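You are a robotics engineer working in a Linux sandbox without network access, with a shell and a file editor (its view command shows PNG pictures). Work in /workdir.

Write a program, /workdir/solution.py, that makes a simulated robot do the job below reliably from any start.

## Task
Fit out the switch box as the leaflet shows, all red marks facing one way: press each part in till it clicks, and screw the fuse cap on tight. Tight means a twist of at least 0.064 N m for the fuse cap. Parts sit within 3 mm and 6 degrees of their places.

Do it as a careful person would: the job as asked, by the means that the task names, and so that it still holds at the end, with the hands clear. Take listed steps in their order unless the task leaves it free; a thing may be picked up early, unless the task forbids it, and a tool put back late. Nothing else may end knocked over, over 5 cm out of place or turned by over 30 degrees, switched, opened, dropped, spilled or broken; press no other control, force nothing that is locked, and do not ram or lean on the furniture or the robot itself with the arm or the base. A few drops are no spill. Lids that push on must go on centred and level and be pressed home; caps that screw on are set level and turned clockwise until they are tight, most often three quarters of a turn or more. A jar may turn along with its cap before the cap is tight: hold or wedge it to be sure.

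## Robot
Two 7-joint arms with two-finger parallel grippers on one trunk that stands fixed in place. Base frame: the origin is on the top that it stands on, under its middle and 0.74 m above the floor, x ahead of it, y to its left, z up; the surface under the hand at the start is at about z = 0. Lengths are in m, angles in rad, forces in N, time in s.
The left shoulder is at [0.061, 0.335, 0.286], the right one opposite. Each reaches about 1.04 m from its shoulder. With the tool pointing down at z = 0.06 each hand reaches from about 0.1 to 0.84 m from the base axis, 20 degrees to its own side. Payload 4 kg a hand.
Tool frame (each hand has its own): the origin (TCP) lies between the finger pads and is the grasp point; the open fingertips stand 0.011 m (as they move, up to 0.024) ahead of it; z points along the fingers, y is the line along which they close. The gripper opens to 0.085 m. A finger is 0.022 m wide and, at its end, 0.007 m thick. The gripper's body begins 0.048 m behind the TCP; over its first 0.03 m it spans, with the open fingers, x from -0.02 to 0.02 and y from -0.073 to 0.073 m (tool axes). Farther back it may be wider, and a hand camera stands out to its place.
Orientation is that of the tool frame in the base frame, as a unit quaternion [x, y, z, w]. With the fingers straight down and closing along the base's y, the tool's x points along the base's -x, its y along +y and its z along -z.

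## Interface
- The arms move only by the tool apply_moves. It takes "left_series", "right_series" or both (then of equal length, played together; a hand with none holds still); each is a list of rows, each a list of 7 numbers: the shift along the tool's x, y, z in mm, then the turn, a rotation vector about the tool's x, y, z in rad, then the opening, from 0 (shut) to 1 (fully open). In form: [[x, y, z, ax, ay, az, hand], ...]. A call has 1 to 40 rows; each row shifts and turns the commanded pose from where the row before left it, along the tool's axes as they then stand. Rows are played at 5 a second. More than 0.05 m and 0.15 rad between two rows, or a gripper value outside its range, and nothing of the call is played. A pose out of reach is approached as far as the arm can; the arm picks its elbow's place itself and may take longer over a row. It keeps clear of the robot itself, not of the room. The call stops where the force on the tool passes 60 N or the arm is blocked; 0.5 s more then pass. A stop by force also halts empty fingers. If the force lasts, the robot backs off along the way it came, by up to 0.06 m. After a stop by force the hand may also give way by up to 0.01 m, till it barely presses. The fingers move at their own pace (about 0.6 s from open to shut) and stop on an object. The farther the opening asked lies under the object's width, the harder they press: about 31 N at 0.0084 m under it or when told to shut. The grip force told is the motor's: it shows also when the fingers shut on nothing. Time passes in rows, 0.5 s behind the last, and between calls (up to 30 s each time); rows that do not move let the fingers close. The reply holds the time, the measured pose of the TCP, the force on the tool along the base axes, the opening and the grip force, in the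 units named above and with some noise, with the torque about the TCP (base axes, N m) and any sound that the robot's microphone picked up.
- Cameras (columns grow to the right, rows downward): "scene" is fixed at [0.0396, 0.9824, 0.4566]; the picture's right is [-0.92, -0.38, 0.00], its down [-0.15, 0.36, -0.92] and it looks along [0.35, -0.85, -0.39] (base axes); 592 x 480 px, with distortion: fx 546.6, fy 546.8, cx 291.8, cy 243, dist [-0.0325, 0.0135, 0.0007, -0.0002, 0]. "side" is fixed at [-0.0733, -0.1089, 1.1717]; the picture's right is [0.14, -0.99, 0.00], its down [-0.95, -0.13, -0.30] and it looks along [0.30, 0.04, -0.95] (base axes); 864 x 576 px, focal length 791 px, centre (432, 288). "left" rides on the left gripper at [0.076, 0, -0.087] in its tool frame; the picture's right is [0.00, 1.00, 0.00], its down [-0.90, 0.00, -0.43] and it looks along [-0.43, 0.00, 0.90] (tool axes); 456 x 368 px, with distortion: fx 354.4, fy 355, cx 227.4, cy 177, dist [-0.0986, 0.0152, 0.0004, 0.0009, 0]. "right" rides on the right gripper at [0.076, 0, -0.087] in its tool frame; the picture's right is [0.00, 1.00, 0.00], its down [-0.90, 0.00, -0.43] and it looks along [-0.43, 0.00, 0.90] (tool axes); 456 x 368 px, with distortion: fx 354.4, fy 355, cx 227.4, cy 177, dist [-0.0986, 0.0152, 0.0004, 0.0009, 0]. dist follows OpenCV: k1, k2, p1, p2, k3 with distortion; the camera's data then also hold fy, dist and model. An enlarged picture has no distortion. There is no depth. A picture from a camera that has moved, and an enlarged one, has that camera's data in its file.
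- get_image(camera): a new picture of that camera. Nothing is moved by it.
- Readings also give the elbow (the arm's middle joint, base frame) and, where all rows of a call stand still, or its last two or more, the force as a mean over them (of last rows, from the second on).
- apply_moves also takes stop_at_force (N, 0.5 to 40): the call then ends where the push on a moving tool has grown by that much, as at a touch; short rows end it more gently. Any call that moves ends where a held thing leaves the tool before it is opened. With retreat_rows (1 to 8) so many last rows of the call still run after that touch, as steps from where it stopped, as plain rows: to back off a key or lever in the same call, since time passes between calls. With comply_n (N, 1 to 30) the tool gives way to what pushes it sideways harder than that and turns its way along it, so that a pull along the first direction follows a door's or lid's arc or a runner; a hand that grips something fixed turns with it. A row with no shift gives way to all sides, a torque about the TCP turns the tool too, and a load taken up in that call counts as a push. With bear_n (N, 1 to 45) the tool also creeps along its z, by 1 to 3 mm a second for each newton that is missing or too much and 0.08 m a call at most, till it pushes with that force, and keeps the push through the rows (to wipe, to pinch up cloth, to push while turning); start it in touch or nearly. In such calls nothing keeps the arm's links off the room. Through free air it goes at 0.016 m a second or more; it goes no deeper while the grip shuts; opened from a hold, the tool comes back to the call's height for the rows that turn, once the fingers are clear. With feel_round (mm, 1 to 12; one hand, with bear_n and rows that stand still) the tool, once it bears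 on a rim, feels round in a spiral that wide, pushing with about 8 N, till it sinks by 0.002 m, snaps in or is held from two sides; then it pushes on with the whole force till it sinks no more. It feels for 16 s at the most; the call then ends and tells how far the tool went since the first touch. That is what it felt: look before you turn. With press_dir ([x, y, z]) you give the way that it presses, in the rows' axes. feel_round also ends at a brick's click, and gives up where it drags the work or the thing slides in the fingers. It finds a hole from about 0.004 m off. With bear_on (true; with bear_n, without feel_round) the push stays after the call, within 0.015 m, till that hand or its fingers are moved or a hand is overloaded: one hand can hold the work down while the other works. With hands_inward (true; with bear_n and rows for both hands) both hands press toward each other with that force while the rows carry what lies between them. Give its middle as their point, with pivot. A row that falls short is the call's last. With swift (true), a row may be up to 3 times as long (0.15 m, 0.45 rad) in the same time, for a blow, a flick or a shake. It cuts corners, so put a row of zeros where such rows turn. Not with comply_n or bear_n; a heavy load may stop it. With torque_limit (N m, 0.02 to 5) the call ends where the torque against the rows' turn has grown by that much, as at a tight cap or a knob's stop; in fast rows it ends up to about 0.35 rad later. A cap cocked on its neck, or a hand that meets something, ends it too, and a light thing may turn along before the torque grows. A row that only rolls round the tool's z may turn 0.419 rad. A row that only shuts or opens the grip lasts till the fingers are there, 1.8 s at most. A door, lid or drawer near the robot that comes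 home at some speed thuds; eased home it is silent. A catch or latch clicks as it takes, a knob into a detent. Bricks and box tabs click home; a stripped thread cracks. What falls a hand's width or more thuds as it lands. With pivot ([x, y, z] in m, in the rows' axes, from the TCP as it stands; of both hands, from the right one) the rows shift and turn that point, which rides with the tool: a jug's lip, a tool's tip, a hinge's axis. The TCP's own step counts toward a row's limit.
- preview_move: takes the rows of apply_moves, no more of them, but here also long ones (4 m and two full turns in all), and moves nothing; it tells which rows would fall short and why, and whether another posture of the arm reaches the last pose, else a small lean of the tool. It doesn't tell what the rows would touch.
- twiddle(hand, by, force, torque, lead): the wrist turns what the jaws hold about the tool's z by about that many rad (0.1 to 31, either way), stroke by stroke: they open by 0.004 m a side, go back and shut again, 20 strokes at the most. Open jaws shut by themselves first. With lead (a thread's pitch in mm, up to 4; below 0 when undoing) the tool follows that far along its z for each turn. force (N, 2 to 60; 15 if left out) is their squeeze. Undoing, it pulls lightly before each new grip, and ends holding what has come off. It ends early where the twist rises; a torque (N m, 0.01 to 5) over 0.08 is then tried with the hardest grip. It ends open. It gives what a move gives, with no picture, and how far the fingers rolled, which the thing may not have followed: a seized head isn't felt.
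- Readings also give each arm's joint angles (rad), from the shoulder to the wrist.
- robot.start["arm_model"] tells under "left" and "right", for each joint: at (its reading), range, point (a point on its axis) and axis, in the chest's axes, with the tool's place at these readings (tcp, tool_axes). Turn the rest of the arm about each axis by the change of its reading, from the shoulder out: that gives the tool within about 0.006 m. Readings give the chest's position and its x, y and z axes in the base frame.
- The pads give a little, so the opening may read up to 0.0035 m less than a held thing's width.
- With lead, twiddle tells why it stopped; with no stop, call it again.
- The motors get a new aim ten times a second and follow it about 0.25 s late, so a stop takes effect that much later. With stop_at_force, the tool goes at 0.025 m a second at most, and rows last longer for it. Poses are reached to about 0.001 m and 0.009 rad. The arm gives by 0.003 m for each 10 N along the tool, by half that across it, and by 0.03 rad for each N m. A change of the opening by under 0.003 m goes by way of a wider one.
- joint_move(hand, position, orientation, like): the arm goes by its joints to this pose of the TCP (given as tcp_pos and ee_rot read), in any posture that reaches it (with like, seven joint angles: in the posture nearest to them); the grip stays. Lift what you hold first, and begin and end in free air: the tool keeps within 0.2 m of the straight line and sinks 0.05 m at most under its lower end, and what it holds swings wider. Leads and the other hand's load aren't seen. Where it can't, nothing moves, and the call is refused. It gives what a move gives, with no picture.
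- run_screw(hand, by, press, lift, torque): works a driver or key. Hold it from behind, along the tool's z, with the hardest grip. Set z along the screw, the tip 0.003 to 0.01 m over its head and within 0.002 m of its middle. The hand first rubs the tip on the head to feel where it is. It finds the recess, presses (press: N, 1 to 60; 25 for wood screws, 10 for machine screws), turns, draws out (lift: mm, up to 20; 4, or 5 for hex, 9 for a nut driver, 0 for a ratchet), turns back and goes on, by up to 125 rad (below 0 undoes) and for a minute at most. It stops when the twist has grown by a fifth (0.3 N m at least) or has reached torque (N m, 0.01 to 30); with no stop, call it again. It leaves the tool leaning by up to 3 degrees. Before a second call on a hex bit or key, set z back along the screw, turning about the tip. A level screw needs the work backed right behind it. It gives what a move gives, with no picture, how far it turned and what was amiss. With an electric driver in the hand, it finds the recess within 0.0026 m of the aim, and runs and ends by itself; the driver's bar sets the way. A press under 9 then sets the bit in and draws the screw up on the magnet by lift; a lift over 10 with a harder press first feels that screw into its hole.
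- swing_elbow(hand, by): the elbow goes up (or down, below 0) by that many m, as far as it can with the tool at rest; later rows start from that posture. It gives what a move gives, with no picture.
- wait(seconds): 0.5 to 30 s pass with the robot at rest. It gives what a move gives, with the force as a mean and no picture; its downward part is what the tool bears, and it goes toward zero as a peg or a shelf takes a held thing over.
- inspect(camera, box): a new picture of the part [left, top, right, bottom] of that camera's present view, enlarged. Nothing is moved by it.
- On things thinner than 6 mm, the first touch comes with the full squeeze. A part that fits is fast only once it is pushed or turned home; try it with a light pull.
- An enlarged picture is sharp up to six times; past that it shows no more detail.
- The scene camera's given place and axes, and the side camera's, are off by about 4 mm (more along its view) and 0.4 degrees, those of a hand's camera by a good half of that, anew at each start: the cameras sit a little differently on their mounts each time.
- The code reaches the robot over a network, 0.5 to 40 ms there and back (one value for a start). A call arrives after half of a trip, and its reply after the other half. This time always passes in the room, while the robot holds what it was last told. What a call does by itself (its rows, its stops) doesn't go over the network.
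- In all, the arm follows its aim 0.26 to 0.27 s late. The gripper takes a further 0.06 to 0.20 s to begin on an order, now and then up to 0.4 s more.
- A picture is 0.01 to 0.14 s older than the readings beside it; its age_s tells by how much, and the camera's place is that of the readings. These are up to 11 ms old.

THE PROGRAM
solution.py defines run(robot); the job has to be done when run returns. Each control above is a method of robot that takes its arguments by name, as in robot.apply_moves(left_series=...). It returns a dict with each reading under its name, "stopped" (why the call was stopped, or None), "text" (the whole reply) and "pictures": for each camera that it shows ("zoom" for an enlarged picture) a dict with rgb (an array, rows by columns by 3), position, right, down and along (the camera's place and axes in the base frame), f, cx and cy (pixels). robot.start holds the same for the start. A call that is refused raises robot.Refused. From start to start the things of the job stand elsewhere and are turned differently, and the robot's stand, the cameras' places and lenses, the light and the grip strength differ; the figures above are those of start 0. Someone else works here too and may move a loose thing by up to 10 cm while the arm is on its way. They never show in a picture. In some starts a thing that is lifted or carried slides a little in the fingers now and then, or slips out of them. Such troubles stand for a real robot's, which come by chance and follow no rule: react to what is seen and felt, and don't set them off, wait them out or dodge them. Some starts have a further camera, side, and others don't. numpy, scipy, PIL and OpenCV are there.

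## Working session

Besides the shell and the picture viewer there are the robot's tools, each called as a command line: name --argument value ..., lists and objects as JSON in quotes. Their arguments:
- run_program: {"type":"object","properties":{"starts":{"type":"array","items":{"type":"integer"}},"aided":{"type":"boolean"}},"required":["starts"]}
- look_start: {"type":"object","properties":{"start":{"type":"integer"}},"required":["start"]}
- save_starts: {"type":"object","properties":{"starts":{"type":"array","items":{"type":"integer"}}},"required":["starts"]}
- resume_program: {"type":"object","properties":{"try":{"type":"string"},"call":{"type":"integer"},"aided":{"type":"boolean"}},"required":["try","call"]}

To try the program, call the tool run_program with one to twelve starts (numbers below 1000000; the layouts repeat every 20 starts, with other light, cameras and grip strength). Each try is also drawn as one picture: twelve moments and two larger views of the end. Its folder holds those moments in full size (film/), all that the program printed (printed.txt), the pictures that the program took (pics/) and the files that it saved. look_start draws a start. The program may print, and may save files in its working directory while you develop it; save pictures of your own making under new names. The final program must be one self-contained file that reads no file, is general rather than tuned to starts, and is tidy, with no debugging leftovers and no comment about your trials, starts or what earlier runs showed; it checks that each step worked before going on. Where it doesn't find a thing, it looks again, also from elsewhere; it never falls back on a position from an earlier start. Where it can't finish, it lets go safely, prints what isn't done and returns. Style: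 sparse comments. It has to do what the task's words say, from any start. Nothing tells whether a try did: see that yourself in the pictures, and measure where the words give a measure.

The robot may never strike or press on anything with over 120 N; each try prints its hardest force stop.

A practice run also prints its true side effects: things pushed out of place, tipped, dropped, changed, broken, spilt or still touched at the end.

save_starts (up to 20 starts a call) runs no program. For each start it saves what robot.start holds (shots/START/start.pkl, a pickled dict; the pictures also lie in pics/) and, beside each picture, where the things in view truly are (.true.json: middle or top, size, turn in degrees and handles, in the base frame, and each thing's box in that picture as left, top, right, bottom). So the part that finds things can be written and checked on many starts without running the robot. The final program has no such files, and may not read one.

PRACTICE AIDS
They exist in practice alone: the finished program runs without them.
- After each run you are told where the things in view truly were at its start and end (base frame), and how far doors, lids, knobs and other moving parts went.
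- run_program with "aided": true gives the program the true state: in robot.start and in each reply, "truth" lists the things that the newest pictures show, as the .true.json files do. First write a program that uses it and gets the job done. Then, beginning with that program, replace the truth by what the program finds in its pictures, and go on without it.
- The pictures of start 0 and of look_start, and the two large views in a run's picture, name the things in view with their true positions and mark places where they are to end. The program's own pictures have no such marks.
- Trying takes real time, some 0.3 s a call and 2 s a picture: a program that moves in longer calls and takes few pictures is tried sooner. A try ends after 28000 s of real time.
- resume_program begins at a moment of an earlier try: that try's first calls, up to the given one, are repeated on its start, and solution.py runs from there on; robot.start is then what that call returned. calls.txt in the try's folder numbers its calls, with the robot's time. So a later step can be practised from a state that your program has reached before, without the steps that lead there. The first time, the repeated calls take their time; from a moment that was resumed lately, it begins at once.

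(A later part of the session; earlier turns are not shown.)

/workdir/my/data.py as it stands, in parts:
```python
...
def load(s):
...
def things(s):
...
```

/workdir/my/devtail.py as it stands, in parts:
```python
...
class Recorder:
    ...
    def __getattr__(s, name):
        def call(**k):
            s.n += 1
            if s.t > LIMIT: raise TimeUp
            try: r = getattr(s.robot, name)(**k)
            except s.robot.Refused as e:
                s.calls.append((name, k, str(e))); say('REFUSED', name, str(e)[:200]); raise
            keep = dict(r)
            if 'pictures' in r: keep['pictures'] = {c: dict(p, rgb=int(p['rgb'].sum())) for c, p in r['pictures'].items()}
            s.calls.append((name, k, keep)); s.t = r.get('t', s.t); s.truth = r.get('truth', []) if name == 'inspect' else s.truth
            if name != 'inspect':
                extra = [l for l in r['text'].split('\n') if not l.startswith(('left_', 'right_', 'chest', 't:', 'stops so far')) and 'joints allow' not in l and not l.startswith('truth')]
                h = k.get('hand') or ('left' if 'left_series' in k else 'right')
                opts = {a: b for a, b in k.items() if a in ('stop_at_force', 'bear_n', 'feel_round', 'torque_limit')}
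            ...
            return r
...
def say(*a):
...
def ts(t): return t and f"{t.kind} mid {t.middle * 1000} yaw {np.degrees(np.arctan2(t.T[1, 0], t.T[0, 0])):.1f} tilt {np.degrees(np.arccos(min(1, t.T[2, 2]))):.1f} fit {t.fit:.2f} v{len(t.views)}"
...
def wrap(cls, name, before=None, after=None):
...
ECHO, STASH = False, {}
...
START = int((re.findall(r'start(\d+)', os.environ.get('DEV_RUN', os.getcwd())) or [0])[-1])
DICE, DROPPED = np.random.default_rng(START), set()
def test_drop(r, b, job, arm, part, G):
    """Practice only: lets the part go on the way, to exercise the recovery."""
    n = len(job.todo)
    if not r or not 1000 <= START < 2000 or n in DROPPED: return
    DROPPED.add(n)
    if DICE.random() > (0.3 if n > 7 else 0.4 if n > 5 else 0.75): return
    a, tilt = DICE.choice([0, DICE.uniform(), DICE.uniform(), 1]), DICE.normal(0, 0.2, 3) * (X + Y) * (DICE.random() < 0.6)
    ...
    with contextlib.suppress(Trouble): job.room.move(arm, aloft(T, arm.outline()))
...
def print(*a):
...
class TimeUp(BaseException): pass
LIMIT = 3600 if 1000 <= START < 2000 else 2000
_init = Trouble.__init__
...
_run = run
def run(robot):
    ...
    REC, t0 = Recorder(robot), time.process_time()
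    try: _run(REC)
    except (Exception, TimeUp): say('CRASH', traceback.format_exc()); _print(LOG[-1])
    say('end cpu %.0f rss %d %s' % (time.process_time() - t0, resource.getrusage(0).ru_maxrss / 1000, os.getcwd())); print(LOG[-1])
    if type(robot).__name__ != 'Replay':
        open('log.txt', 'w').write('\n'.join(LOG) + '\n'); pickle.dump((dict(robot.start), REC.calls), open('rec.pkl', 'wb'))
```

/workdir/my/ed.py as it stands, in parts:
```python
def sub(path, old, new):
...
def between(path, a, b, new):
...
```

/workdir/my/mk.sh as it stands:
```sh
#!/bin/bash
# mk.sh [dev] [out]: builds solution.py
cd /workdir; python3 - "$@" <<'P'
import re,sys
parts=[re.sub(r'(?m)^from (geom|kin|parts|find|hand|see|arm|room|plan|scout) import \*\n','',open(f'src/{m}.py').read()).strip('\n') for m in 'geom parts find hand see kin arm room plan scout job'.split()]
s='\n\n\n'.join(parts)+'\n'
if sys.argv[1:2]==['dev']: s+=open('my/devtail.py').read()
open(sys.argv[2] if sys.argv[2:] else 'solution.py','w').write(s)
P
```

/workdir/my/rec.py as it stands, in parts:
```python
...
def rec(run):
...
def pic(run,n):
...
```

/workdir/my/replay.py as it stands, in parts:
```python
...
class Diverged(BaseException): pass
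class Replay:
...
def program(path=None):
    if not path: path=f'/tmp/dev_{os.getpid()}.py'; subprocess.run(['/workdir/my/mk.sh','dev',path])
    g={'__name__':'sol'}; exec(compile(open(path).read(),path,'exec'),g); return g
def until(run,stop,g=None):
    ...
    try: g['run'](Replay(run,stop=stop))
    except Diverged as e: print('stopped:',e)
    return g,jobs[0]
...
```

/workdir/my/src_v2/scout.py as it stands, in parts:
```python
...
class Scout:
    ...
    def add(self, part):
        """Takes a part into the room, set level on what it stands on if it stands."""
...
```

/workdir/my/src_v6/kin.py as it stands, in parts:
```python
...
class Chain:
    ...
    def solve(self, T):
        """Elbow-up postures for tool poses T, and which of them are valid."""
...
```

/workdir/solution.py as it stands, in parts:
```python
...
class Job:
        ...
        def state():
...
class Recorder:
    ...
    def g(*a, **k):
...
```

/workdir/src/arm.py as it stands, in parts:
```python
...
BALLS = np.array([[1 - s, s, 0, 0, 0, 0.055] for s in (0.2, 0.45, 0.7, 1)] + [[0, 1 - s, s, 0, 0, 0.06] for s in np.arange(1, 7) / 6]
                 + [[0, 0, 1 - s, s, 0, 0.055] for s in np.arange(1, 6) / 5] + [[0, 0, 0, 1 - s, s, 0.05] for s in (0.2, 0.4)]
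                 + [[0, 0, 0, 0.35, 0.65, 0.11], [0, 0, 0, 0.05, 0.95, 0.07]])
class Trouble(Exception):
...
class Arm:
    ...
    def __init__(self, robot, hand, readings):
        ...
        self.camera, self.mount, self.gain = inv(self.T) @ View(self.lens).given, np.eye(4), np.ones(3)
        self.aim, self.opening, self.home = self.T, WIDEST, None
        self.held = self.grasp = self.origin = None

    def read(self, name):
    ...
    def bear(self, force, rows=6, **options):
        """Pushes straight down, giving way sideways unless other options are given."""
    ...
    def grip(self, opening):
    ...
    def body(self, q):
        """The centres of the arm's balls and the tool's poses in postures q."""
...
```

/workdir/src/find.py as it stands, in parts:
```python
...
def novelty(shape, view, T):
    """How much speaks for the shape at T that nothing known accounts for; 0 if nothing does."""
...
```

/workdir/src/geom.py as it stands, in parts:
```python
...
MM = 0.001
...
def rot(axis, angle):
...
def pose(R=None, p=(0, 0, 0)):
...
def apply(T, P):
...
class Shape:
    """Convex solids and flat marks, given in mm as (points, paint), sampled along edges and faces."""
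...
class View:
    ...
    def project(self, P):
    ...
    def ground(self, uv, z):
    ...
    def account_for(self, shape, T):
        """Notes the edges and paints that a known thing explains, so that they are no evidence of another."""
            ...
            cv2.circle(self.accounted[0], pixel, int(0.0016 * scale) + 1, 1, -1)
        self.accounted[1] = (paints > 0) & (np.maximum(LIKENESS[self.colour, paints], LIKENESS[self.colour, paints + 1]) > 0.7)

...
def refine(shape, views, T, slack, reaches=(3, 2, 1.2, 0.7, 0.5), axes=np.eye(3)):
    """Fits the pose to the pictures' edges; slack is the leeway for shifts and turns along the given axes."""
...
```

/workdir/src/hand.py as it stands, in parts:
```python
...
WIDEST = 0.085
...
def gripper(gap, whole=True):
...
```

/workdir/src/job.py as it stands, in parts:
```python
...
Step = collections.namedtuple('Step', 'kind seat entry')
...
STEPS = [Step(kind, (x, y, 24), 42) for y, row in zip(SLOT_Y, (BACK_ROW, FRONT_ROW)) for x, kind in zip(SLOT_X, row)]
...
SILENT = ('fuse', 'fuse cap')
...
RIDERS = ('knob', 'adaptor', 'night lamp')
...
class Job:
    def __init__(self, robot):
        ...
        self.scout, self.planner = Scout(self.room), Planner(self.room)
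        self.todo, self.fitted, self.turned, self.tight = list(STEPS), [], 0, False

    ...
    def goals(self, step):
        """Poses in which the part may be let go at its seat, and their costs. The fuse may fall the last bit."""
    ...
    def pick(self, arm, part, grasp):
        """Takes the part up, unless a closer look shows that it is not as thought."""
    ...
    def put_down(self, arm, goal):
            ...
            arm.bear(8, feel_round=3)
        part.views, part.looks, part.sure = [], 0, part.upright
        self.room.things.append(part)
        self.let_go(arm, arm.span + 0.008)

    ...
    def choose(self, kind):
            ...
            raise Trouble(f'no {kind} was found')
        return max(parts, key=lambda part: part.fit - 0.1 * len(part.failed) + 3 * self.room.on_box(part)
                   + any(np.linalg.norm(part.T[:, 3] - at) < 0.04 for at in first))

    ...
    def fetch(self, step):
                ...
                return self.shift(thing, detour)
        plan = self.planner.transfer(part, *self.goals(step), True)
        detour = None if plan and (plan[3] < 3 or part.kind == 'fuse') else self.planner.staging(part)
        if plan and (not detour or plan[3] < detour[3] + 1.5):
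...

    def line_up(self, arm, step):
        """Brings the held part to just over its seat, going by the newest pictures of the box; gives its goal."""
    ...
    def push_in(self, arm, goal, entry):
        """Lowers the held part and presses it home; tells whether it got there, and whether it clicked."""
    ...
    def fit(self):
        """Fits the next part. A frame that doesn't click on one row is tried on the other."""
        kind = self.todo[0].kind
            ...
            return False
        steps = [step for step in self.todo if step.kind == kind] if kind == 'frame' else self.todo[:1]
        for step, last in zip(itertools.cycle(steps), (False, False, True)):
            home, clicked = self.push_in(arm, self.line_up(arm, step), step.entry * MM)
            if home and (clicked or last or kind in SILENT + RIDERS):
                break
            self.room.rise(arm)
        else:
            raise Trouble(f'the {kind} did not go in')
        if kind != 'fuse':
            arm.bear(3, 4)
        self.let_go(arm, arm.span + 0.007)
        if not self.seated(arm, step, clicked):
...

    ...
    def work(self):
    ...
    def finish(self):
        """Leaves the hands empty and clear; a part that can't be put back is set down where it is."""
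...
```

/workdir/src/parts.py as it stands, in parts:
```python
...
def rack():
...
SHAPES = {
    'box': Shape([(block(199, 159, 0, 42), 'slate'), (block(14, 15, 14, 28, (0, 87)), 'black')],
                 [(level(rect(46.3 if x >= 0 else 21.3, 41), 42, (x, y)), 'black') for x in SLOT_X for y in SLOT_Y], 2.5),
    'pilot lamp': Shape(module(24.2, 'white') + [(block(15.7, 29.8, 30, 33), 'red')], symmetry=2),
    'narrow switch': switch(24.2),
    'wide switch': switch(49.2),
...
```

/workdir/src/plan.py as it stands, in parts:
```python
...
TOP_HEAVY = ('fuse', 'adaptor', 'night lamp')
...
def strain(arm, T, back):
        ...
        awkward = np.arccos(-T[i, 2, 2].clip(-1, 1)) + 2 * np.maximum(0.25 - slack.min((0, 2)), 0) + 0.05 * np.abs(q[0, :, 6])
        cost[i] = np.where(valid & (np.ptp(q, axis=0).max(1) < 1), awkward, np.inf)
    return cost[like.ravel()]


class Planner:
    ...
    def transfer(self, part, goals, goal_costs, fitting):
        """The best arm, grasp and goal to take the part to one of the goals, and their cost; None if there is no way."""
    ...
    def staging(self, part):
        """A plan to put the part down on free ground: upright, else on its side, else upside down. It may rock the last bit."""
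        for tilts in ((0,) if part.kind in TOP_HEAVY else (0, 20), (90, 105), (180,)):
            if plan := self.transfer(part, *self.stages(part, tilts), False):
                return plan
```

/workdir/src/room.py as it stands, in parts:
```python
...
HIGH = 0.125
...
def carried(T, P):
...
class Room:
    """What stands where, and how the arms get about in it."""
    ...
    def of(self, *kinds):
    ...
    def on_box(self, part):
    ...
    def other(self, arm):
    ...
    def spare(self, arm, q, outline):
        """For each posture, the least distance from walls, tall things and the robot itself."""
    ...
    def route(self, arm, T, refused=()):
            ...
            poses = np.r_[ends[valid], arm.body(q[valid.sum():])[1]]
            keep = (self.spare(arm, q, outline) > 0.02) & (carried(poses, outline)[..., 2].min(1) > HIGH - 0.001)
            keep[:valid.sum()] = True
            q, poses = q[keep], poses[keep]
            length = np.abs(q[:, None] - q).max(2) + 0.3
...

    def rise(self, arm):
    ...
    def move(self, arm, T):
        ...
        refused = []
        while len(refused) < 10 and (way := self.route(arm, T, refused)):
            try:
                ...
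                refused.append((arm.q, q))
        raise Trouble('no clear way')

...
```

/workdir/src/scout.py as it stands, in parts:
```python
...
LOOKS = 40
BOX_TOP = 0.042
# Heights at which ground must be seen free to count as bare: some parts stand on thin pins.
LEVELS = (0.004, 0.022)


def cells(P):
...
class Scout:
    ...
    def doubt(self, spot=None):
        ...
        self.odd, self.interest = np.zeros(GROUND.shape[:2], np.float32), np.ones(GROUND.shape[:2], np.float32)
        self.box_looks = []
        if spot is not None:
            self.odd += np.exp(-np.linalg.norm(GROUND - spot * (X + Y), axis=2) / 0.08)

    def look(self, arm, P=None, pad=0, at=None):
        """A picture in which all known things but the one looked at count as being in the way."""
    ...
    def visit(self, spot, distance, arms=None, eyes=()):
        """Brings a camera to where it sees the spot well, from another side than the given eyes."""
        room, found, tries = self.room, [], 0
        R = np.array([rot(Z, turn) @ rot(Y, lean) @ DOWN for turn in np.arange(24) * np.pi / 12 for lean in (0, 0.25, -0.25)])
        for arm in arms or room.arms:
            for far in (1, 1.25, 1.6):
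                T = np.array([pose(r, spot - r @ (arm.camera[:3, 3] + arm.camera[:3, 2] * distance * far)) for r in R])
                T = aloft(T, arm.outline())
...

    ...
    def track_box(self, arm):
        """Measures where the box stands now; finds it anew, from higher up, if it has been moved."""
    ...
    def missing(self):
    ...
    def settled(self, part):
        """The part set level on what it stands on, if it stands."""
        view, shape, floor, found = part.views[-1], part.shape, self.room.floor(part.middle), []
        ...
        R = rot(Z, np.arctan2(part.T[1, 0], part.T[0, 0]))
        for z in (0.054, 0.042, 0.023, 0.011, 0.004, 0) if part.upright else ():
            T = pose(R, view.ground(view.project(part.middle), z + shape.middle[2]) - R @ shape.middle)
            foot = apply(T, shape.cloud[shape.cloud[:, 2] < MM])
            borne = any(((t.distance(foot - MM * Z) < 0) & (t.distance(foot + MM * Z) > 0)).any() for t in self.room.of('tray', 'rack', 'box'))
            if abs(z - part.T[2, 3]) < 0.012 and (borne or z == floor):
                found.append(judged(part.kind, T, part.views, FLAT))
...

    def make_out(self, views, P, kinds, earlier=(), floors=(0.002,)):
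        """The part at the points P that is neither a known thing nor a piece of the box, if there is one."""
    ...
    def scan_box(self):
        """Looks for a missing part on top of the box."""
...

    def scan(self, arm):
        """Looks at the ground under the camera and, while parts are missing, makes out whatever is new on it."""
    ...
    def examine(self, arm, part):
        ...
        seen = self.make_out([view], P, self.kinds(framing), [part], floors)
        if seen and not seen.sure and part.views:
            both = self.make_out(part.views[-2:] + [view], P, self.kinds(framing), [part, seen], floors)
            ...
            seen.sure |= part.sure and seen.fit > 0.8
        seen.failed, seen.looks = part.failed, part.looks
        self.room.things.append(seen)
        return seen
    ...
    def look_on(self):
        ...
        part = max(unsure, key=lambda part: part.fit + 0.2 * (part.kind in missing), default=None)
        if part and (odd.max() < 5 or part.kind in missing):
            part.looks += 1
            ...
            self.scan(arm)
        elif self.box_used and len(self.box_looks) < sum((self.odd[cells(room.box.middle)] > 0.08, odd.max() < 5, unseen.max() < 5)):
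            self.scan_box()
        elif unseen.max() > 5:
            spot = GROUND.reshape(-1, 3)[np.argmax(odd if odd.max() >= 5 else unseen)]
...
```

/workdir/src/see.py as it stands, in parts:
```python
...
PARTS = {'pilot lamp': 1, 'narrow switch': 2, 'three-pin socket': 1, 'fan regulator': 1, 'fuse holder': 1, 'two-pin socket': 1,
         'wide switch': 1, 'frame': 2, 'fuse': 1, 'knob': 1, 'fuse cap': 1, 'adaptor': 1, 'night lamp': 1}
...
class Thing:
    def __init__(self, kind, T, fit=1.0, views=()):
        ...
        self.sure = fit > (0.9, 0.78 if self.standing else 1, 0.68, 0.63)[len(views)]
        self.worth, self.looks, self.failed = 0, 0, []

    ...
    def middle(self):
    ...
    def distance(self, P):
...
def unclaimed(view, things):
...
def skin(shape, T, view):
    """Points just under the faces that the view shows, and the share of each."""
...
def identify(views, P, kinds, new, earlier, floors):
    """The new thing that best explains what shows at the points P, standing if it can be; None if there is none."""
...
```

```bash
cd /workdir; export OMP_NUM_THREADS=1 OPENBLAS_NUM_THREADS=1; cat > my/t60.py <<'P'
import sys,pickle,glob,numpy as np
sys.path.insert(0,'/workdir/src')
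from room import *
np.set_printoptions(precision=2,suppress=True,linewidth=200)
class R: pass
acc=[];ref=[]
for f in sorted(glob.glob('runs/0[23]*/rec.pkl')):
    s,c=pickle.load(open(f,'rb'))
    r=R(); r.start=s; room=Room(r); rd=room.readings
    for n,k,rep in c:
        if n=='joint_move':
            arm=room.arms[k['hand']=='right']; other=room.other(arm)
            q=np.array(k['like']) if isinstance(rep,str) else np.array(rep[k['hand']+'_joint angles'])
            B,T=arm.body(q[None]); B=B[0]; T=T[0]
            P=np.r_[B[5:-2],apply(T,gripper(0.085).corners)]; rr=np.r_[BALLS[5:-2,5],np.zeros(len(P)-len(BALLS[5:-2]))]
            tr=(room.things[0].distance(P)-rr).min()
            ob=other.body(other.q[None])[0][0]
            oa=((np.linalg.norm(P[:,None]-ob,axis=2)-BALLS[:,5]).min(1)-rr).min()
            sf=((np.linalg.norm(P[8:,None]-B[:8],axis=2)-BALLS[:8,5]).min(1)-rr[8:]).min()
            ax=(np.hypot(np.linalg.norm(P[:,:2],axis=1),np.maximum(P[:,2]-0.286,0))-rr).min()
            row=(tr,oa,sf,ax,T[2,2],np.abs(q-arm.q).max())
            if isinstance(rep,str):
                key=(f.split('/')[1],tuple(q.round(1)))
                if key not in [x[0] for x in ref]: ref.append((key,row,rep[:30],T[:3,3]))
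            else: acc.append(row)
        if not isinstance(rep,str): rd.update({a:b for a,b in rep.items() if a!='pictures'})
acc=np.array(acc); print(len(acc)); print(np.percentile(acc,[0,0.1,1,5],axis=0)*[1000,1000,1000,1000,1,1])
for key,row,t,p in ref: print(key[0][4:],np.array(key[1]),np.array(row)*[1000,1000,1000,1000,1,1],p,t[:12])
P
python3 my/t60.py | cut -c1-170 | head -70
```

```text
7540
[[ -2.76 -43.64  28.39   4.3   -1.     0.  ]
 [ 16.96  -1.84  37.77  16.99  -1.     0.  ]
 [ 38.4   15.8   41.71  47.56  -1.     0.  ]
 [ 78.35  56.7   56.7  114.5   -1.     0.02]]
start42 [ 1.9  0.8  0.   1.  -0.   1.4  0.8] [ 36.93  43.59 231.56 184.9   -1.     0.94] [-0.11 -0.24  0.22] it found no 
start42 [ 1.9  0.7  0.   1.1 -0.   1.3  0.7] [ 26.81  60.32 227.89 189.76  -1.     1.  ] [-0.12 -0.23  0.22] it found no 
start42 [ 1.9  0.8  0.   1.  -0.   1.4  0.5] [ 36.39  43.81 232.93 183.19  -1.     0.81] [-0.11 -0.25  0.22] it found no 
start65 [ 1.5  0.6  0.   1.9  0.6  1.3 -2.6] [ 77.39 116.06 134.83  93.03  -0.71   3.11] [0.23 0.05 0.17] it found no 
start65 [1.5 0.6 0.  1.9 0.6 1.3 0.5] [ 58.45 116.   134.75  87.75  -0.71   3.15] [0.23 0.05 0.17] it found no 
start73 [ 1.  -0.   0.   1.8 -0.   1.3  0.2] [203.26 287.76 141.85 177.23  -1.     1.92] [ 0.22 -0.08  0.33] it found no 
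start78 [ 0.6  0.2 -0.   2.   1.1 -0.1 -0.2] [251.88 168.81 110.99 298.11  -0.55   1.52] [0.51 0.04 0.34] it found no 
start78 [ 1.4  1.  -0.   0.9  0.   1.2 -0.4] [146.85  -2.98 237.33 151.65  -1.     0.13] [ 0.18 -0.31  0.09] it found no 
start1002 [ 1.8  0.8  0.   1.6  0.8  1.1 -2.2] [ 22.65  29.45 170.02 123.63  -0.75   0.84] [0.13 0.19 0.14] it found no 
start1002 [1.8 0.8 0.  1.6 0.8 1.1 0.9] [ 22.58  29.45 170.08 123.69  -0.75   3.16] [0.13 0.19 0.14] it found no 
start1007 [ 1.3  0.9  0.   1.5  0.6  1.7 -2.7] [118.71  63.31 176.17 178.21  -0.5    3.55] [0.31 0.04 0.16] it found no 
start1007 [ 1.9  0.8 -0.   1.   0.3  1.3  1.7] [ 29.51  25.97 229.26 176.33  -0.97   0.51] [-0.05 -0.29  0.2 ] it found no 
start1007 [1.9 0.8 0.  0.4 0.3 1.8 1.9] [ 38.16   7.24 268.72 172.5   -0.97   1.09] [-0.05 -0.29  0.38] it found no 
start1007 [2.  0.3 0.  0.9 0.2 1.6 1.8] [ 37.81  96.22 244.72 258.52  -0.91   0.34] [-0.09 -0.19  0.52] it found no 
start1007 [ 2.   0.4 -0.   0.7  0.1  1.4  1.5] [ 53.4   90.44 255.48 252.71  -0.79   0.39] [-0.15 -0.25  0.59] it found no 
start1007 [1.9 0.8 0.  0.9 0.2 1.5 1.8] [ 36.62  15.28 244.37 184.03  -0.97   0.36] [-0.05 -0.29  0.28] it found no 
start1007 [ 2.   0.2 -0.   1.   0.2  1.3  1.9] [ 22.15 114.67 233.37 276.13  -0.77   0.36] [-0.13 -0.21  0.57] it found no 
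start1007 [-1.4 -0.9  0.   1.6 -0.3  1.9  1.7] [ 48.1  208.72  86.75 162.45  -0.88   1.31] [ 0.15 -0.33  0.52] it found no 
start1016 [ 1.4  1.  -0.   0.3  0.1  1.7  2.6] [149.47 -32.9  272.56 159.16  -0.97   1.2 ] [ 0.23 -0.36  0.32] it found no 
start1016 [ 1.4  1.  -0.   0.3  0.1  1.6  2.6] [149.79 -32.67 272.16 160.59  -0.97   0.58] [ 0.23 -0.36  0.32] it found no 
start1016 [ 1.4  0.9 -0.   0.3  0.1  1.6  2.6] [150.31 -31.47 271.25 163.33  -0.97   1.2 ] [ 0.23 -0.36  0.32] it found no 
start1016 [ 1.4  1.  -0.   0.3  0.1  1.7  2.7] [149.47 -33.28 272.74 158.62  -0.97   1.17] [ 0.23 -0.36  0.32] it found no 
```

```bash
cd /workdir; for r in 1002 1007; do grep -B9 -A3 "did not come up" runs/030_start$r/log.txt | cut -c1-190 | head -30; echo; done; awk '/== frame/{f=1} /== fuse$/{f=0} f' runs/030_start1016/log.txt | grep -E "DROP|TROUBLE|heard|done|PRESS|^.{12}in |seated|plan|over" | cut -c1-210 | head -70
```

```text
 150  286.9    apply r {'bear_n': 3} [339.1 -16.4  66.7] F [0.2, 0.3, 2.4] gap 0.0453 
 154  290.3 seated True [ 0.1  0.1 -1.3] [0.  0.1 0.3] fit 0.87
 154  290.3 done narrow switch (-37.5, 42, 24) clicks 2
 154  290.3 == three-pin socket
 154  290.3 plan direct left cost 0.4 lean 0 goal [304.1 -18.5  24.3]
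 158  298.9 see three-pin socket mid [399.3 402.8  19. ] yaw 8.2 tilt 0.0 fit 0.95 v1 SURE
 158  298.9 examined three-pin socket -> [0.2 0.3 0. ] [ 0. -0.  0.]
 162  304.3    apply l {'stop_at_force': 5} [398.7 402.9  46.8] F [-0.1, 0.4, 0.5] gap 0.0652 
 166  308.6 DOUBT [399.3 402.8  19. ]
 166  308.6 TROUBLE the three-pin socket did not come up in the grip
 166  308.6 == three-pin socket
 167  310.3 visit left [400. 404.   0.] 0.34
 169  311.9 visit left [316. 348.   0.] 0.34

 201  384.3 DOUBT [486.8 419.6 140.1]
 201  384.3 == three-pin socket
 202  385.9 visit left [488. 420.   0.] 0.34
 204  385.9 see three-pin socket mid [487.7 420.8  19. ] yaw 31.7 tilt 0.0 fit 0.96 v1 SURE
 204  385.9 plan direct left cost 0.1 lean 0 goal [359.6 161.7  24.4]
 207  389.4 see three-pin socket mid [487.8 421.3  19. ] yaw 31.7 tilt 0.0 fit 0.95 v1 SURE
 207  389.4 examined three-pin socket -> [0.4 0.4 0. ] [ 0. -0.  0.]
 211  394.6    apply l {'stop_at_force': 5} [487.8 421.6  47. ] F [0.2, -0.5, 0.2] gap 0.0648 
 215  399.1 DOUBT [487.8 421.3  19. ]
 215  399.1 TROUBLE the three-pin socket did not come up in the grip
 215  399.1 == three-pin socket
 216  400.8 visit left [488. 420.   0.] 0.34
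 218  400.8 see three-pin socket mid [408.3 392.8  19. ] yaw 32.0 tilt 0.0 fit 0.97 v1 SURE

 336  564.4 plan direct left cost 0.0 lean 0 goal [350.5   7.   42.2]
 348  583.0 DROP frame [352.8  -1.6 168.7]
 350  585.0 TROUBLE the frame slipped out of the fingers
 357  599.3 plan direct left cost 0.3 lean 0 goal [350.2   7.3  42.2]
 373  632.2 over [-0.2  0.3 18.5] [ 0. -0.  0.] true [ 1.2 -0.5  7.2] t179
 379  647.5 in True False [ 0.7 -0.7 -3.9] [ 0.5  0.7 -0.2]
 385  652.1 over [ 0.2 -0.3 18.8] [-0.   0.2 -0.1] true [ 0.7 -0.1  9.1] t179
 390  662.2 in True False [-0.4  0.3 -3.7] [ 0.5  0.6 -0.1]
 396  666.9 over [-0.3  0.4 19. ] [-0.3  0.1 -0.1] true [ 0.8 -0.5  9.8] t179
 401  676.9 in True False [-0.4  0.1 -3.7] [ 0.2  0.4 -0.1]
 406  681.9 seated True [-0.  -0.   0.2] [-0.3 -0.2 -0.3] fit 0.80
 406  681.9 done frame (0, 42, 42) clicks 8
 406  681.9 PRESS frame
 417  696.9 PRESS three-pin socket
 427  711.5 PRESS narrow switch
 436  725.4 PRESS fan regulator
 445  739.4 PRESS pilot lamp
 454  753.3 PRESS two-pin socket
 463  767.4 PRESS narrow switch
 472  780.7 PRESS wide switch
 481  794.8 PRESS fuse holder
 490  809.0 plan direct left cost 0.2 lean 0 goal [391.   80.3  42.2]
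 502  826.3 DROP frame [ 464.1 -202.8  130.2]
 503  827.4    apply l  [ 464.2 -203.2  148.5] F [0.1, -0.3, 0.3] gap 0.0711 heard: thud
 504  828.6 TROUBLE the frame slipped out of the fingers
 506  831.4 plan direct left cost 0.0 lean 0 goal [391.   80.3  42.2]
 522  856.8 over [-0.1 -0.  18.6] [-0.1 -0.2 -0.1] true [ 1.2 -0.3  4.2] t4
 524  861.6    apply l {'bear_n': 7} [391.4  80.3  67.5] F [0.2, 1.2, 7.1] gap 0.0589 heard: snap
 524  861.6 in True True [ 0.1 -0.2  1.8] [-0.6  1.2 -0.2]
 529  866.4 seated True [ 0.  -0.1 -0.2] [-0.1 -0.2  0.3] fit 0.95
 529  866.4 done frame (0, -42, 42) clicks 10
```

```bash
cd /workdir; grep -E "see frame" runs/030_start1016/log.txt | tail -9 | cut -c1-150; python3 - <<'P'
import sys; sys.path.insert(0,'my')
from rec import *
F=rec('030_start1016')[2]; print([n for n in F if 336<n<410 or n>500 and n<530])
P
```

```text
 354  588.1 see frame mid [436.5 -85.8  17.6] yaw -0.5 tilt 0.0 fit 0.33 v1 
 356  599.3 see frame mid [ 421.  -129.9   18. ] yaw 145.7 tilt 8.2 fit 0.88 v1 
 356  599.3 see frame mid [ 419.8 -131.6   22.6] yaw 145.3 tilt 8.5 fit 0.86 v2 SURE
 361  612.1 see frame mid [ 418.1 -131.8   19.2] yaw 145.3 tilt 8.4 fit 0.82 v1 
 361  612.1 see frame mid [ 419.6 -131.9   23.5] yaw 145.3 tilt 8.5 fit 0.84 v3 SURE
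 494  814.8 see frame mid [ 471.2 -230.4   16. ] yaw 90.4 tilt 0.0 fit 0.81 v1 SURE
 506  831.4 see frame mid [ 469.2 -202.6    9. ] yaw 87.9 tilt 0.0 fit 0.91 v1 SURE
 510  836.2 see frame mid [ 467.7 -205.7   17.9] yaw 89.8 tilt 6.2 fit 0.86 v1 
 510  836.2 see frame mid [ 467.2 -203.5   16. ] yaw 89.0 tilt 0.0 fit 0.72 v2 SURE
[340, 341, 352, 353, 354, 356, 357, 361, 362, 370, 372, 382, 384, 393, 395, 406, 506, 510, 511, 519, 521, 529]
```

```bash
cd /workdir; python3 my/rec.py 030_start1016 3 1.0 340 356 361 406 510 529
```

```text
(no output)
```

View /tmp/m.png

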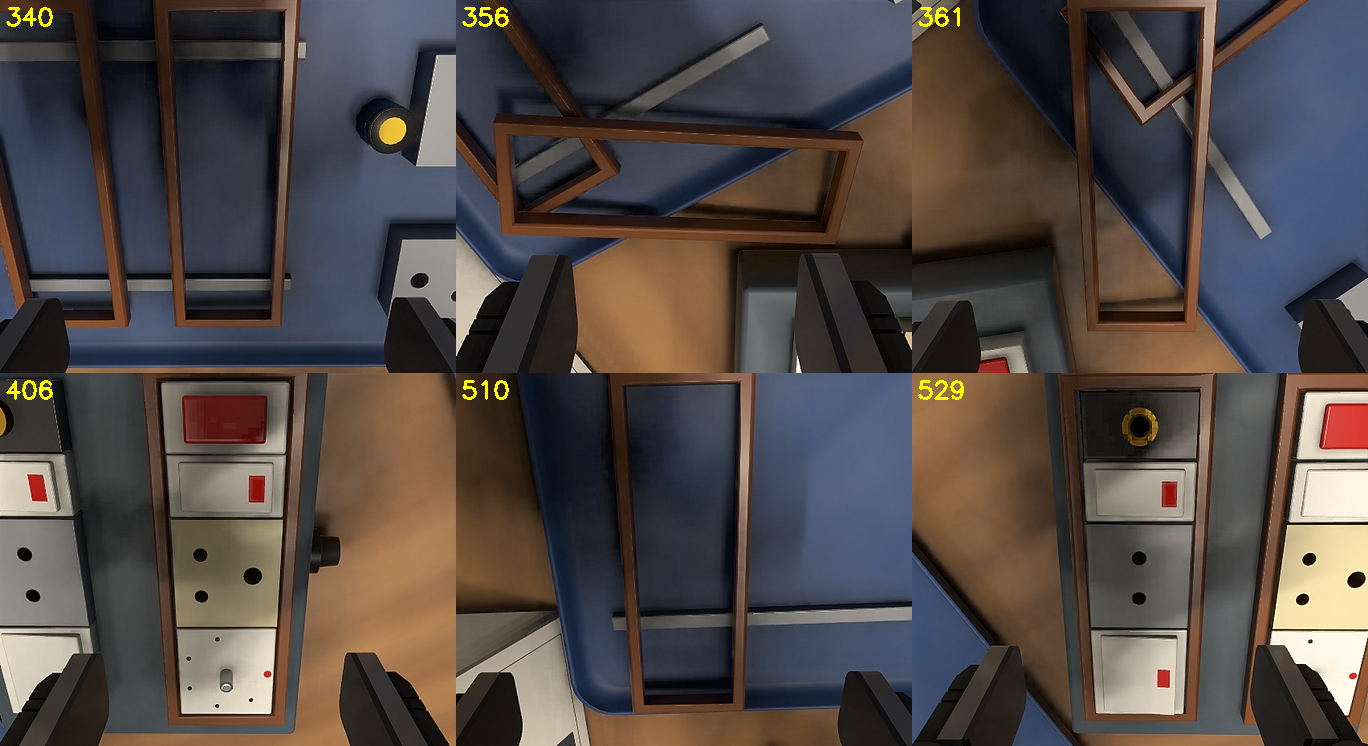

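```bash
cd /workdir; export OMP_NUM_THREADS=1 OPENBLAS_NUM_THREADS=1; cp -r src my/src_v7; cp solution.py my/sol_v7_dev.py; mkdir -p my/states; cat > my/state.py <<'P'
# state.py RUN [solution]: replays a try and saves the job's state before each late part (and the frames) for resume_program
import sys,pickle,os
sys.path.insert(0,'/workdir/my')
from replay import *
run=sys.argv[1]; os.environ['DEV_RUN']=run; g=program(sys.argv[2] if sys.argv[2:] else None); seen=set()
def dump(job):
    n=len(job.todo); R=g['REC']
    if n in seen or n not in (15,7,5,4): return
    seen.add(n); room=job.room
    st=dict(run=run,n=R.n,t=R.t,start={k:v for k,v in R.start.items() if k!='truth'},readings={k:v for k,v in room.readings.items() if k not in('pictures','truth')},table=room.table,
        things=[(t.kind,t.T,t.fit,t.sure) for t in room.things],arms=[(a.mount,a.gain,a.home,a.aim,a.opening) for a in room.arms],active=room.arms.index(room.active),
        fitted=[tuple(s) for s in job.fitted],wanted=dict(job.scout.wanted))
    k=max(i for i,c in enumerate(R.calls) if c[0]!='inspect' and not isinstance(c[2],str))+1
    pickle.dump(st,open(f'/workdir/my/states/{run}_{n}.pkl','wb')); print(run,'todo',n,'call',k,'t',R.t,flush=True)
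    if n==4: raise Diverged('done')
g['wrap'](g['Job'],'fit',dump)
try: g['run'](Replay(run,stop=620))
except Diverged as e: print(run,'stopped:',e)
P
(for r in 030_start1002 030_start1016 029_start98; do python3 my/state.py $r my/sol_v7_dev.py; done > /tmp/s1.txt 2>&1 &) ; for r in 030_start1007 029_start81; do python3 my/state.py $r my/sol_v7_dev.py; done > /tmp/s2.txt 2>&1; sleep 60; grep -hE "todo|stopped" /tmp/s1.txt /tmp/s2.txt; sed -n '476,482p' runs/030_start1002/calls.txt | cut -c1-120
```

```text
030_start1002 todo 15 call 89 t 182.9
030_start1002 todo 7 call 379 t 652.7
030_start1002 todo 5 call 478 t 829.8
030_start1002 stopped: end
030_start1016 todo 15 call 76 t 154.2
030_start1016 todo 7 call 335 t 564.4
030_start1016 todo 5 call 528 t 866.4
030_start1007 todo 15 call 83 t 180.2
030_start1007 todo 7 call 440 t 734.7
030_start1007 todo 5 call 505 t 840.8
030_start1007 todo 4 call 582 t 982.8
030_start1007 stopped: done
029_start81 todo 15 call 83 t 181.6
029_start81 todo 7 call 269 t 461.5
029_start81 todo 5 call 315 t 518.5
029_start81 todo 4 call 343 t 559.0
029_start81 stopped: done
476 827.7 s apply_moves
477 829.0 s apply_moves
478 829.8 s apply_moves
479 829.8 s inspect
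480 831.8 s apply_moves
481 836.9 s joint_move
482 841.8 s joint_move
```

```bash
cd /workdir/my; cat /tmp/s1.txt | grep -E "98|stopped"; cat ed.py; cat > e1.py <<'P'
from ed import *
sub('scout', '''        """The part set level on what it stands on, if it stands."""''', '''        """The part set level on what it rests on, if it stands or is a fuse that lies."""''')
sub('scout', '''        for z in (0.054, 0.042, 0.023, 0.011, 0.004, 0) if part.upright else ():
            T = pose(R, view.ground(view.project(part.middle), z + shape.middle[2]) - R @ shape.middle)
            foot = apply(T, shape.cloud[shape.cloud[:, 2] < MM])
''', '''        if part.kind == 'fuse' and not part.upright:
            x, y, _ = np.diff(view.ground(view.project(apply(part.T, np.outer([0, 2], shape.middle))), part.middle[2]), axis=0)[0]
            R = rot(Z, np.arctan2(y, x)) @ rot(Y, np.pi / 2)
        height = np.ptp(shape.corners @ R[2]) / 2
        for z in (0.054, 0.042, 0.023, 0.011, 0.004, 0) if part.upright or part.kind == 'fuse' else ():
            T = pose(R, view.ground(view.project(part.middle), z + height) - R @ shape.middle)
            foot = apply(T, shape.cloud[shape.cloud @ R[2] + T[2, 3] < z + MM])
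''')
sub('scout', "if abs(z - part.T[2, 3]) < 0.012 and", "if abs(z + height - part.middle[2]) < 0.012 and")
sub('scout', "if seen and not seen.sure and part.views:", "if seen and part.views and not (seen.sure and seen.upright == part.upright):")
sub('scout', "        self.box_looks = []\n", "        self.top_views = collections.defaultdict(list)\n")
sub('scout', '''        room, found, tries = self.room, [], 0
''', '''        room, found, tries = self.room, [], 0
        for arm in arms or room.arms:
            if not arm.held:
                arm.grip(WIDEST)
''')
between('scout', "    def make_out(", "    def scan(self, arm):", '''    def make_out(self, views, P, kinds, earlier=(), floors=(0.002,), base=None):
        """The part at the points P that is neither a known thing nor a piece of the box or other base, if there is one."""
        view, box, base = views[-1], self.room.box, base or self.room.box
        baseless = unclaimed(view, [thing for thing in self.room.things if thing is not base])
        free = baseless & unclaimed(view, [base])

        def new(kind, T):
            P, share = skin(SHAPES[kind], T, view)
            on_top = (view.pick(baseless, P) & (P[:, 2] > BOX_TOP * (base is box)) & (base.distance(P) > 0)) @ share > 0.4
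            return view.pick(free, P) @ share > 0.3 or on_top and novelty(SHAPES[kind], view, T) > 0.1

        part = identify(views, P, kinds, new, earlier, floors)
        if part and (box.distance(part.middle[None] * (X + Y) + 0.02 * Z)[0] > 0 or new(part.kind, part.T)):
            return self.settled(part)

    def scan_top(self, base):
        """Looks for a missing part on the box or the rack, with the help of the last looks at it."""
        views = list(filter(None, self.top_views[base]))
        self.top_views[base].append(None)
        arm = self.visit(base.middle + 0.03 * Z, 0.32, eyes=[view.eye for view in views])
        if base.kind != 'box' or self.track_box(arm):
            view = self.top_views[base][-1] = self.look(arm, base.corners, 0.02, base)
            view.account_for(base.shape, base.T)
            x, y, _ = np.ogrid[tuple(slice(low, high, 0.003) for low, high in np.sort(base.shape.corners, axis=0)[[0, -1]].T)]
            P = apply(base.T, np.dstack(np.broadcast_arrays(x, y, TOPS[base.kind][-1])).reshape(-1, 3))
            part = self.make_out(views[-2:] + [view], P, self.missing(), (), TOPS[base.kind], base)
            self.room.things += [part] if part and part.fit > 0.5 else []
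        self.scan(arm)

''')
sub('scout', "BOX_TOP = 0.042\n", "BOX_TOP = 0.042\n# Heights at which a fallen part may rest on the box and on the rack.\nTOPS = {'box': (0.03, 0.045), 'rack': (0.006, 0.023)}\n")
sub('scout', '''        elif self.box_used and len(self.box_looks) < sum((self.odd[cells(room.box.middle)] > 0.08, odd.max() < 5, unseen.max() < 5)):
            self.scan_box()
''', '''        elif self.box_used and bases:
            self.scan_top(bases[0])
''')
sub('scout', '''        if part and (odd.max() < 5 or part.kind in missing):''', '''        bases = [base for base in room.of(*TOPS) if len(self.top_views[base])
                 < sum((self.odd[cells(base.middle)] > (0.08 if base is room.box else 0.3), odd.max() < 5, unseen.max() < 5))]
        if part and (odd.max() < 5 or part.kind in missing):''')
sub('scout', "        seen.failed, seen.looks = part.failed, part.looks\n", "        seen.failed, seen.looks, seen.inverted = part.failed, part.looks, part.inverted\n")
sub('see', "self.worth, self.looks, self.failed = 0, 0, []", "self.worth, self.looks, self.failed, self.inverted = 0, 0, [], False")
sub('geom', "        self.accounted[1] = (paints > 0)", "        self.accounted[1] |= (paints > 0)")
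sub('arm', "self.aim, self.opening, self.home = self.T, WIDEST, None", "self.aim, self.opening, self.home, self.barred = self.T, WIDEST, None, []")
sub('room', '''        while len(refused) < 10 and''', '''        while len(refused) < 7 and''')
sub('room', '''        raise Trouble('no clear way')''', '''        arm.barred.append(arm.chain.solve(T[None])[0][0])
        raise Trouble('no clear way')''')
sub('room', '''            keep = (self.spare(arm, q, outline) > 0.02) & (carried(poses, outline)[..., 2].min(1) > HIGH - 0.001)
            keep[:valid.sum()] = True
''', '''            spare = self.spare(arm, q, outline)
            keep = (spare > 0.02) & (carried(poses, outline)[..., 2].min(1) > HIGH - 0.001)
            keep[:valid.sum()] = spare[:valid.sum()] > min(0.02, *spare[:2] - leeway)
''')
sub('plan', '''        cost[i] = np.where(valid''', '''        awkward += sum(3 * (np.abs(q - barred)[..., :6].max(2) < 0.3).any(0) for barred in arm.barred)
        cost[i] = np.where(valid''')
sub('plan', '''        for tilts in ((0,) if part.kind in TOP_HEAVY else (0, 20), (90, 105), (180,)):
''', '''        tiers = ((0,) if part.kind in TOP_HEAVY else (0, 20), (90, 105), (180,))
        for tilts in ((150,), (135,), (120,)) * part.inverted + tiers:
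''')
sub('plan', '''        """A plan to put the part down on free ground: upright, else on its side, else upside down. It may rock the last bit."""''',
 '''        """A plan to put the part down on free ground: the right way up, else on its side, else upside down. It may tip the last bit."""''')
sub('job', '''        plan = self.planner.transfer(part, *self.goals(step), True)
        detour = None if plan and (plan[3] < 3 or part.kind == 'fuse') else''', '''        plan = None if part.inverted else self.planner.transfer(part, *self.goals(step), True)
        detour = None if plan and plan[3] < (7 if part.kind == 'fuse' else 3) else''')
sub('job', '''        part.views, part.looks, part.sure = [], 0, part.upright
''', '''        part.views, part.looks, part.sure = [], 0, part.upright
        part.inverted &= part.T[2, 2] > -0.3
''')
between('job', "        steps = [step for step in self.todo if step.kind == kind] if", "        if kind != 'fuse':\n            arm.bear(3, 4)", '''        steps = [step for step in self.todo if step.kind == kind] if kind == 'frame' else self.todo[:1]
        for step, last in zip(itertools.cycle(steps), (False, False, True)):
            home, clicked = self.push_in(arm, self.line_up(arm, step), step.entry * MM)
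            if home and last and not clicked and kind == 'frame' and self.flips < 2:
                arm.held.inverted, self.flips = True, self.flips + 1
            elif home and (clicked or last or kind in SILENT + RIDERS):
                break
            self.room.rise(arm)
        else:
            raise Trouble(f'the {kind} did not click in')
''')
sub('job', '''        """Fits the next part. A frame that doesn't click on one row is tried on the other."""''', '''        """Fits the next part. A frame that doesn't click on one row is tried on the other, and then turned over."""''')
sub('job', "self.todo, self.fitted, self.turned, self.tight = list(STEPS), [], 0, False", "self.todo, self.fitted, self.flips, self.turned, self.tight = list(STEPS), [], 0, 0, False")
sub('job', "part.fit - 0.1 * len(part.failed) + 3 * self.room.on_box(part)", "part.fit - 0.1 * len(part.failed) + 3 * self.room.on_box(part) + 2 * part.inverted")
P
python3 e1.py; grep -n "def seated" -A12 ../src/job.py | head -3
```

```text
030_start1002 stopped: end
030_start1016 stopped: end
def sub(path, old, new):
    path='/workdir/'+path; s=open(path).read()
    assert s.count(old)==1, (path, s.count(old), old)
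    open(path,'w').write(s.replace(old,new))
def between(path, a, b, new):
    path='/workdir/'+path; s=open(path).read(); i=s.index(a); j=s.index(b,i) if b else len(s)
    open(path,'w').write(s[:i]+new+s[j:])
229:    def seated(self, arm, step, clicked):
230-        """Checks by eye that the part sits at its seat; if it does, it counts as a piece of the box from now on."""
231-        box, shape, T = self.room.box, SHAPES[step.kind], self.place(step)Traceback (most recent call last):
  File "/workdir/my/e1.py", line 2, in <module>
    sub('scout', '''        """The part set level on what it stands on, if it stands."""''', '''        """The part set level on what it rests on, if it stands or is a fuse that lies."""''')
    ~~~^^^^^^^^^^^^^^^^^^^^^^^^^^^^^^^^^^^^^^^^^^^^^^^^^^^^^^^^^^^^^^^^^^^^^^^^^^^^^^^^^^^^^^^^^^^^^^^^^^^^^^^^^^^^^^^^^^^^^^^^^^^^^^^^^^^^^^^^^^^^^^^^^^^^^^^^^^^^^^^^^^^^^^^^^^^^^^^^^^^^^^^
  File "/workdir/my/ed.py", line 2, in sub
    path='/workdir/'+path; s=open(path).read()
                             ~~~~^^^^^^
FileNotFoundError: [Errno 2] No such file or directory: '/workdir/scout'
```

```bash
cd /workdir/my; sed -i "s|path='/workdir/'+path;|path='/workdir/'+(path if '.' in path else f'src/{path}.py');|" ed.py; sed -i 's|self.look(arm, base.corners, 0.02, base)|self.look(arm, base.corners, 0.02)|' e1.py; python3 e1.py; cat > e2.py <<'P'
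from ed import *
sub('my/devtail.py', "            if s.t > LIMIT: raise TimeUp", "            if s.t > STASH.get('progress', 0) + LIMIT: raise TimeUp")
sub('my/devtail.py', "LIMIT = 3600 if 1000 <= START < 2000 else 2000", '''LIMIT = 550
wrap(Job, 'fit', after=lambda r, b, s: r and STASH.update(progress=REC.t))
def restore(st, robot):
    job = Job(robot); room = job.room
    room.readings.update(st['readings']); room.table = st['table']; room.things = []
    for kind, T, fit, sure in st['things']:
        room.things.append(Thing(kind, T, fit)); room.things[-1].sure = sure
    room.box, room.active = room.of('box')[0], room.arms[st['active']]
    for arm, a in zip(room.arms, st['arms']): arm.mount, arm.gain, arm.home, arm.aim, arm.opening = a
    job.scout.wanted, job.scout.box_used = dict(st['wanted']), True
    for step in st['fitted']: add_fitted(job, Step(*step))
    return job
def add_fitted(job, step):
    job.todo.remove(step); job.fitted.append(step); box, shape = job.room.box, SHAPES[step.kind]
    solids, marks = ([(points + step.seat, paint) for points, paint in pieces] for pieces in (shape.solids, shape.marks))
    box.shape = Shape(box.shape.solids + solids, box.shape.marks + marks, 2)
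def resumed(robot):
    global DICE, ODDS
    import glob
    st = next(st for st in (pickle.load(open(f, 'rb')) for f in glob.glob('/workdir/my/states/*.pkl')) if abs(st['t'] - robot.start['t']) < 0.06)
    seed = int(open('/workdir/my/seed').read()) + 1; open('/workdir/my/seed', 'w').write(str(seed)) if type(robot.robot).__name__ != 'Replay' else 0
    seed = robot.start.setdefault('seed', seed); now = robot.start
    DICE, ODDS = np.random.default_rng(seed), eval(open('/workdir/my/odds').read()); now.setdefault('odds', ODDS); ODDS = now['odds']
    robot.start = st['start']; job = restore(st, robot); robot.start = now; robot.t = STASH['progress'] = st['t']
    say('resumed', st['run'], 'seed', seed)
    job.scout.survey = lambda: None
    try: job.work()
    except Trouble as e: print('Stopped', e)
    job.finish(); print('todo', [s.kind for s in job.todo], 'tight', job.tight, 'seed', seed)''')
sub('my/devtail.py', "    try: _run(REC)\n", "    REC.start = dict(REC.start)\n    try: (resumed if robot.start['t'] > 1 else _run)(REC)\n")
sub('my/devtail.py', "pickle.dump((dict(robot.start), REC.calls)", "pickle.dump((dict(REC.start), REC.calls)")
sub('my/devtail.py', "    if not r or not 1000 <= START < 2000 or n in DROPPED: return", "    if not r or n in DROPPED: return")
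sub('my/devtail.py', "    if DICE.random() > (0.3 if n > 7 else 0.4 if n > 5 else 0.75): return", "    if DICE.random() > ODDS(n): return")
sub('my/devtail.py', "DICE, DROPPED = np.random.default_rng(START), set()", "DICE, DROPPED = np.random.default_rng(START), set()\nODDS = lambda n: (0.3 if n > 7 else 0.4 if n > 5 else 0.75) * (1000 <= START < 2000)")
P
python3 e2.py; echo 100 > seed; echo "lambda n: 1" > odds; sed -i "s|DICE, ODDS = np.random.default_rng(seed), eval(open('/workdir/my/odds').read()); now.setdefault('odds', ODDS); ODDS = now\['odds'\]|DICE, ODDS = np.random.default_rng(seed), eval(now.setdefault('odds', open('/workdir/my/odds').read()))|" devtail.py; grep -n "odds" devtail.py; ls states; grep -E "visit right \[ ?32.*63" ../runs/030_start1013/log.txt | head -30 | cut -c1-60 | paste -sd' ' | fold -w 200; cd ..; python3 my/state.py 030_start1013 my/sol_v7_dev.py 2>&1 | grep todo | head -1 &
sleep 45; ls my/states
```

```text
114:    DICE, ODDS = np.random.default_rng(seed), eval(now.setdefault('odds', open('/workdir/my/odds').read()))
029_start81_15.pkl
029_start81_4.pkl
029_start81_5.pkl
029_start81_7.pkl
030_start1002_15.pkl
030_start1002_5.pkl
030_start1002_7.pkl
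030_start1007_15.pkl
030_start1007_4.pkl
030_start1007_5.pkl
030_start1007_7.pkl
030_start1016_15.pkl
030_start1016_5.pkl
030_start1016_7.pkl
 258  536.1 visit right [324.8  36.4  63.1] 0.32  275  562.5 visit right [326.   35.9  63. ] 0.32  375  771.9 visit right [325.8  35.7  63. ] 0.32  433  860.5 visit right [324.7  35.3  63. ] 0.32  517
 1048.3 visit right [325.   35.5  63. ] 0.32  580 1150.2 visit right [325.4  35.4  63.1] 0.32  674 1347.0 visit right [325.6  35.7  63.2] 0.32 1134 2193.8 visit right [325.5  35.9  63.1] 0.32 1474 295
6.9 visit right [325.3  36.3  63.2] 0.32 1489 3001.2 visit right [325.7  35.6  63.2] 0.32 1619 3238.3 visit right [324.4  36.3  63.1] 0.32 1685 3378.8 visit right [325.5  35.7  63.1] 0.32
029_start81_15.pkl
029_start81_4.pkl
029_start81_5.pkl
029_start81_7.pkl
029_start98_15.pkl
030_start1002_15.pkl
030_start1002_5.pkl
030_start1002_7.pkl
030_start1007_15.pkl
030_start1007_4.pkl
030_start1007_5.pkl
030_start1007_7.pkl
030_start1016_15.pkl
030_start1016_5.pkl
030_start1016_7.pkl
```

```bash
cd /workdir; export OMP_NUM_THREADS=1 OPENBLAS_NUM_THREADS=1; sleep 30; pkill -f "state.py 030_start1013"; ls my/states | grep 1013; cat > my/t61.py <<'P'
import sys,pickle,time
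sys.path.insert(0,'/workdir/my')
from replay import *
import rec as RC
def setup(run,state):
    g=program(); st=pickle.load(open(f'/workdir/my/states/{state}.pkl','rb'))
    class Rb:
        start=st['start']; Refused=Exception
        def inspect(s,**k): return {'pictures':{'zoom':s.pic}}
    rb=Rb(); job=g['restore'](st,rb); calls=RC.rec(run)[1]
    def view(n,at=None):
        for c in calls[:n]:
            if not isinstance(c[2],str): job.room.readings.update({k:v for k,v in c[2].items() if k!='pictures'})
        rb.pic=RC.pic(run,n); return job.scout.look(job.room.arms[calls[n-1][1]['camera']=='right'],at=at)
    return g,job,view
if __name__=='__main__':
    g,job,view=setup('030_start1013','030_start1013_15'); globals().update({k:v for k,v in g.items() if k[0]!='_' and k!='view'})
    for s in STEPS[:4]: add_fitted(job,s); job.scout.wanted[s.kind]-=1
    room=job.room; box=room.box; room.things=[t for t in room.things if t.kind not in PARTS]
    views=[]
    for n in (260,277,377,435,519,582,676,1136,1476,1491,1621,1687):
        v=view(n-1,box); box.T=refine(box.shape,[v],box.T,(0.003,0.003,1e-4,1e-4,1e-4,0.01))
        views.append(view(n)); base=box
        x, y, _ = np.ogrid[tuple(slice(low, high, 0.003) for low, high in np.sort(base.shape.corners, axis=0)[[0, -1]].T)]
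        P = apply(base.T, np.dstack(np.broadcast_arrays(x, y, TOPS[base.kind][-1])).reshape(-1, 3))
        for k in (1,2,3):
            t0=time.time(); r=job.scout.make_out(views[-k:],P,['fuse holder'],(),TOPS['box'],box); print(n,k,ts(r),'%.1fs'%(time.time()-t0),flush=True)
P
python3 my/t61.py
```

```text
030_start1013_15.pklTraceback (most recent call last):
  File "/workdir/my/t61.py", line 27, in <module>
    t0=time.time(); r=job.scout.make_out(views[-k:],P,['fuse holder'],(),TOPS['box'],box); print(n,k,ts(r),'%.1fs'%(time.time()-t0),flush=True)
                      ~~~~~~~~~~~~~~~~~~^^^^^^^^^^^^^^^^^^^^^^^^^^^^^^^^^^^^^^^^^^^^^^^^^
  File "/tmp/dev_5060.py", line 2010, in g
    if after: after(r, b, *a, **k)
              ~~~~~^^^^^^^^^^^^^^^
  File "/tmp/dev_5060.py", line 2028, in <lambda>
    wrap(Scout, 'make_out', after=lambda r, b, s, *a, **k: say('see', ts(r), r and r.sure and 'SURE' or ''))
                                                           ~~~^^^^^^^^^^^^^^^^^^^^^^^^^^^^^^^^^^^^^^^^^^^^^
  File "/tmp/dev_5060.py", line 2000, in say
    LOG.append(f'{REC.n:4d} {REC.t:6.1f} ' + ' '.join(map(str, a)))
                  ^^^
NameError: name 'REC' is not defined
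```

```bash
cd /workdir; export OMP_NUM_THREADS=1 OPENBLAS_NUM_THREADS=1; sed -i "s|    rb=Rb(); job=|    rb=Rb(); g['REC']=g['Recorder'](rb); job=|" my/t61.py; python3 my/t61.py
```

```text
Traceback (most recent call last):
  File "/workdir/my/t61.py", line 27, in <module>
    t0=time.time(); r=job.scout.make_out(views[-k:],P,['fuse holder'],(),TOPS['box'],box); print(n,k,ts(r),'%.1fs'%(time.time()-t0),flush=True)
                                                                                           ~~~~~^^^^^^^^^^^^^^^^^^^^^^^^^^^^^^^^^^^^^^^^^^^^^^^
TypeError: print() got an unexpected keyword argument 'flush'
```

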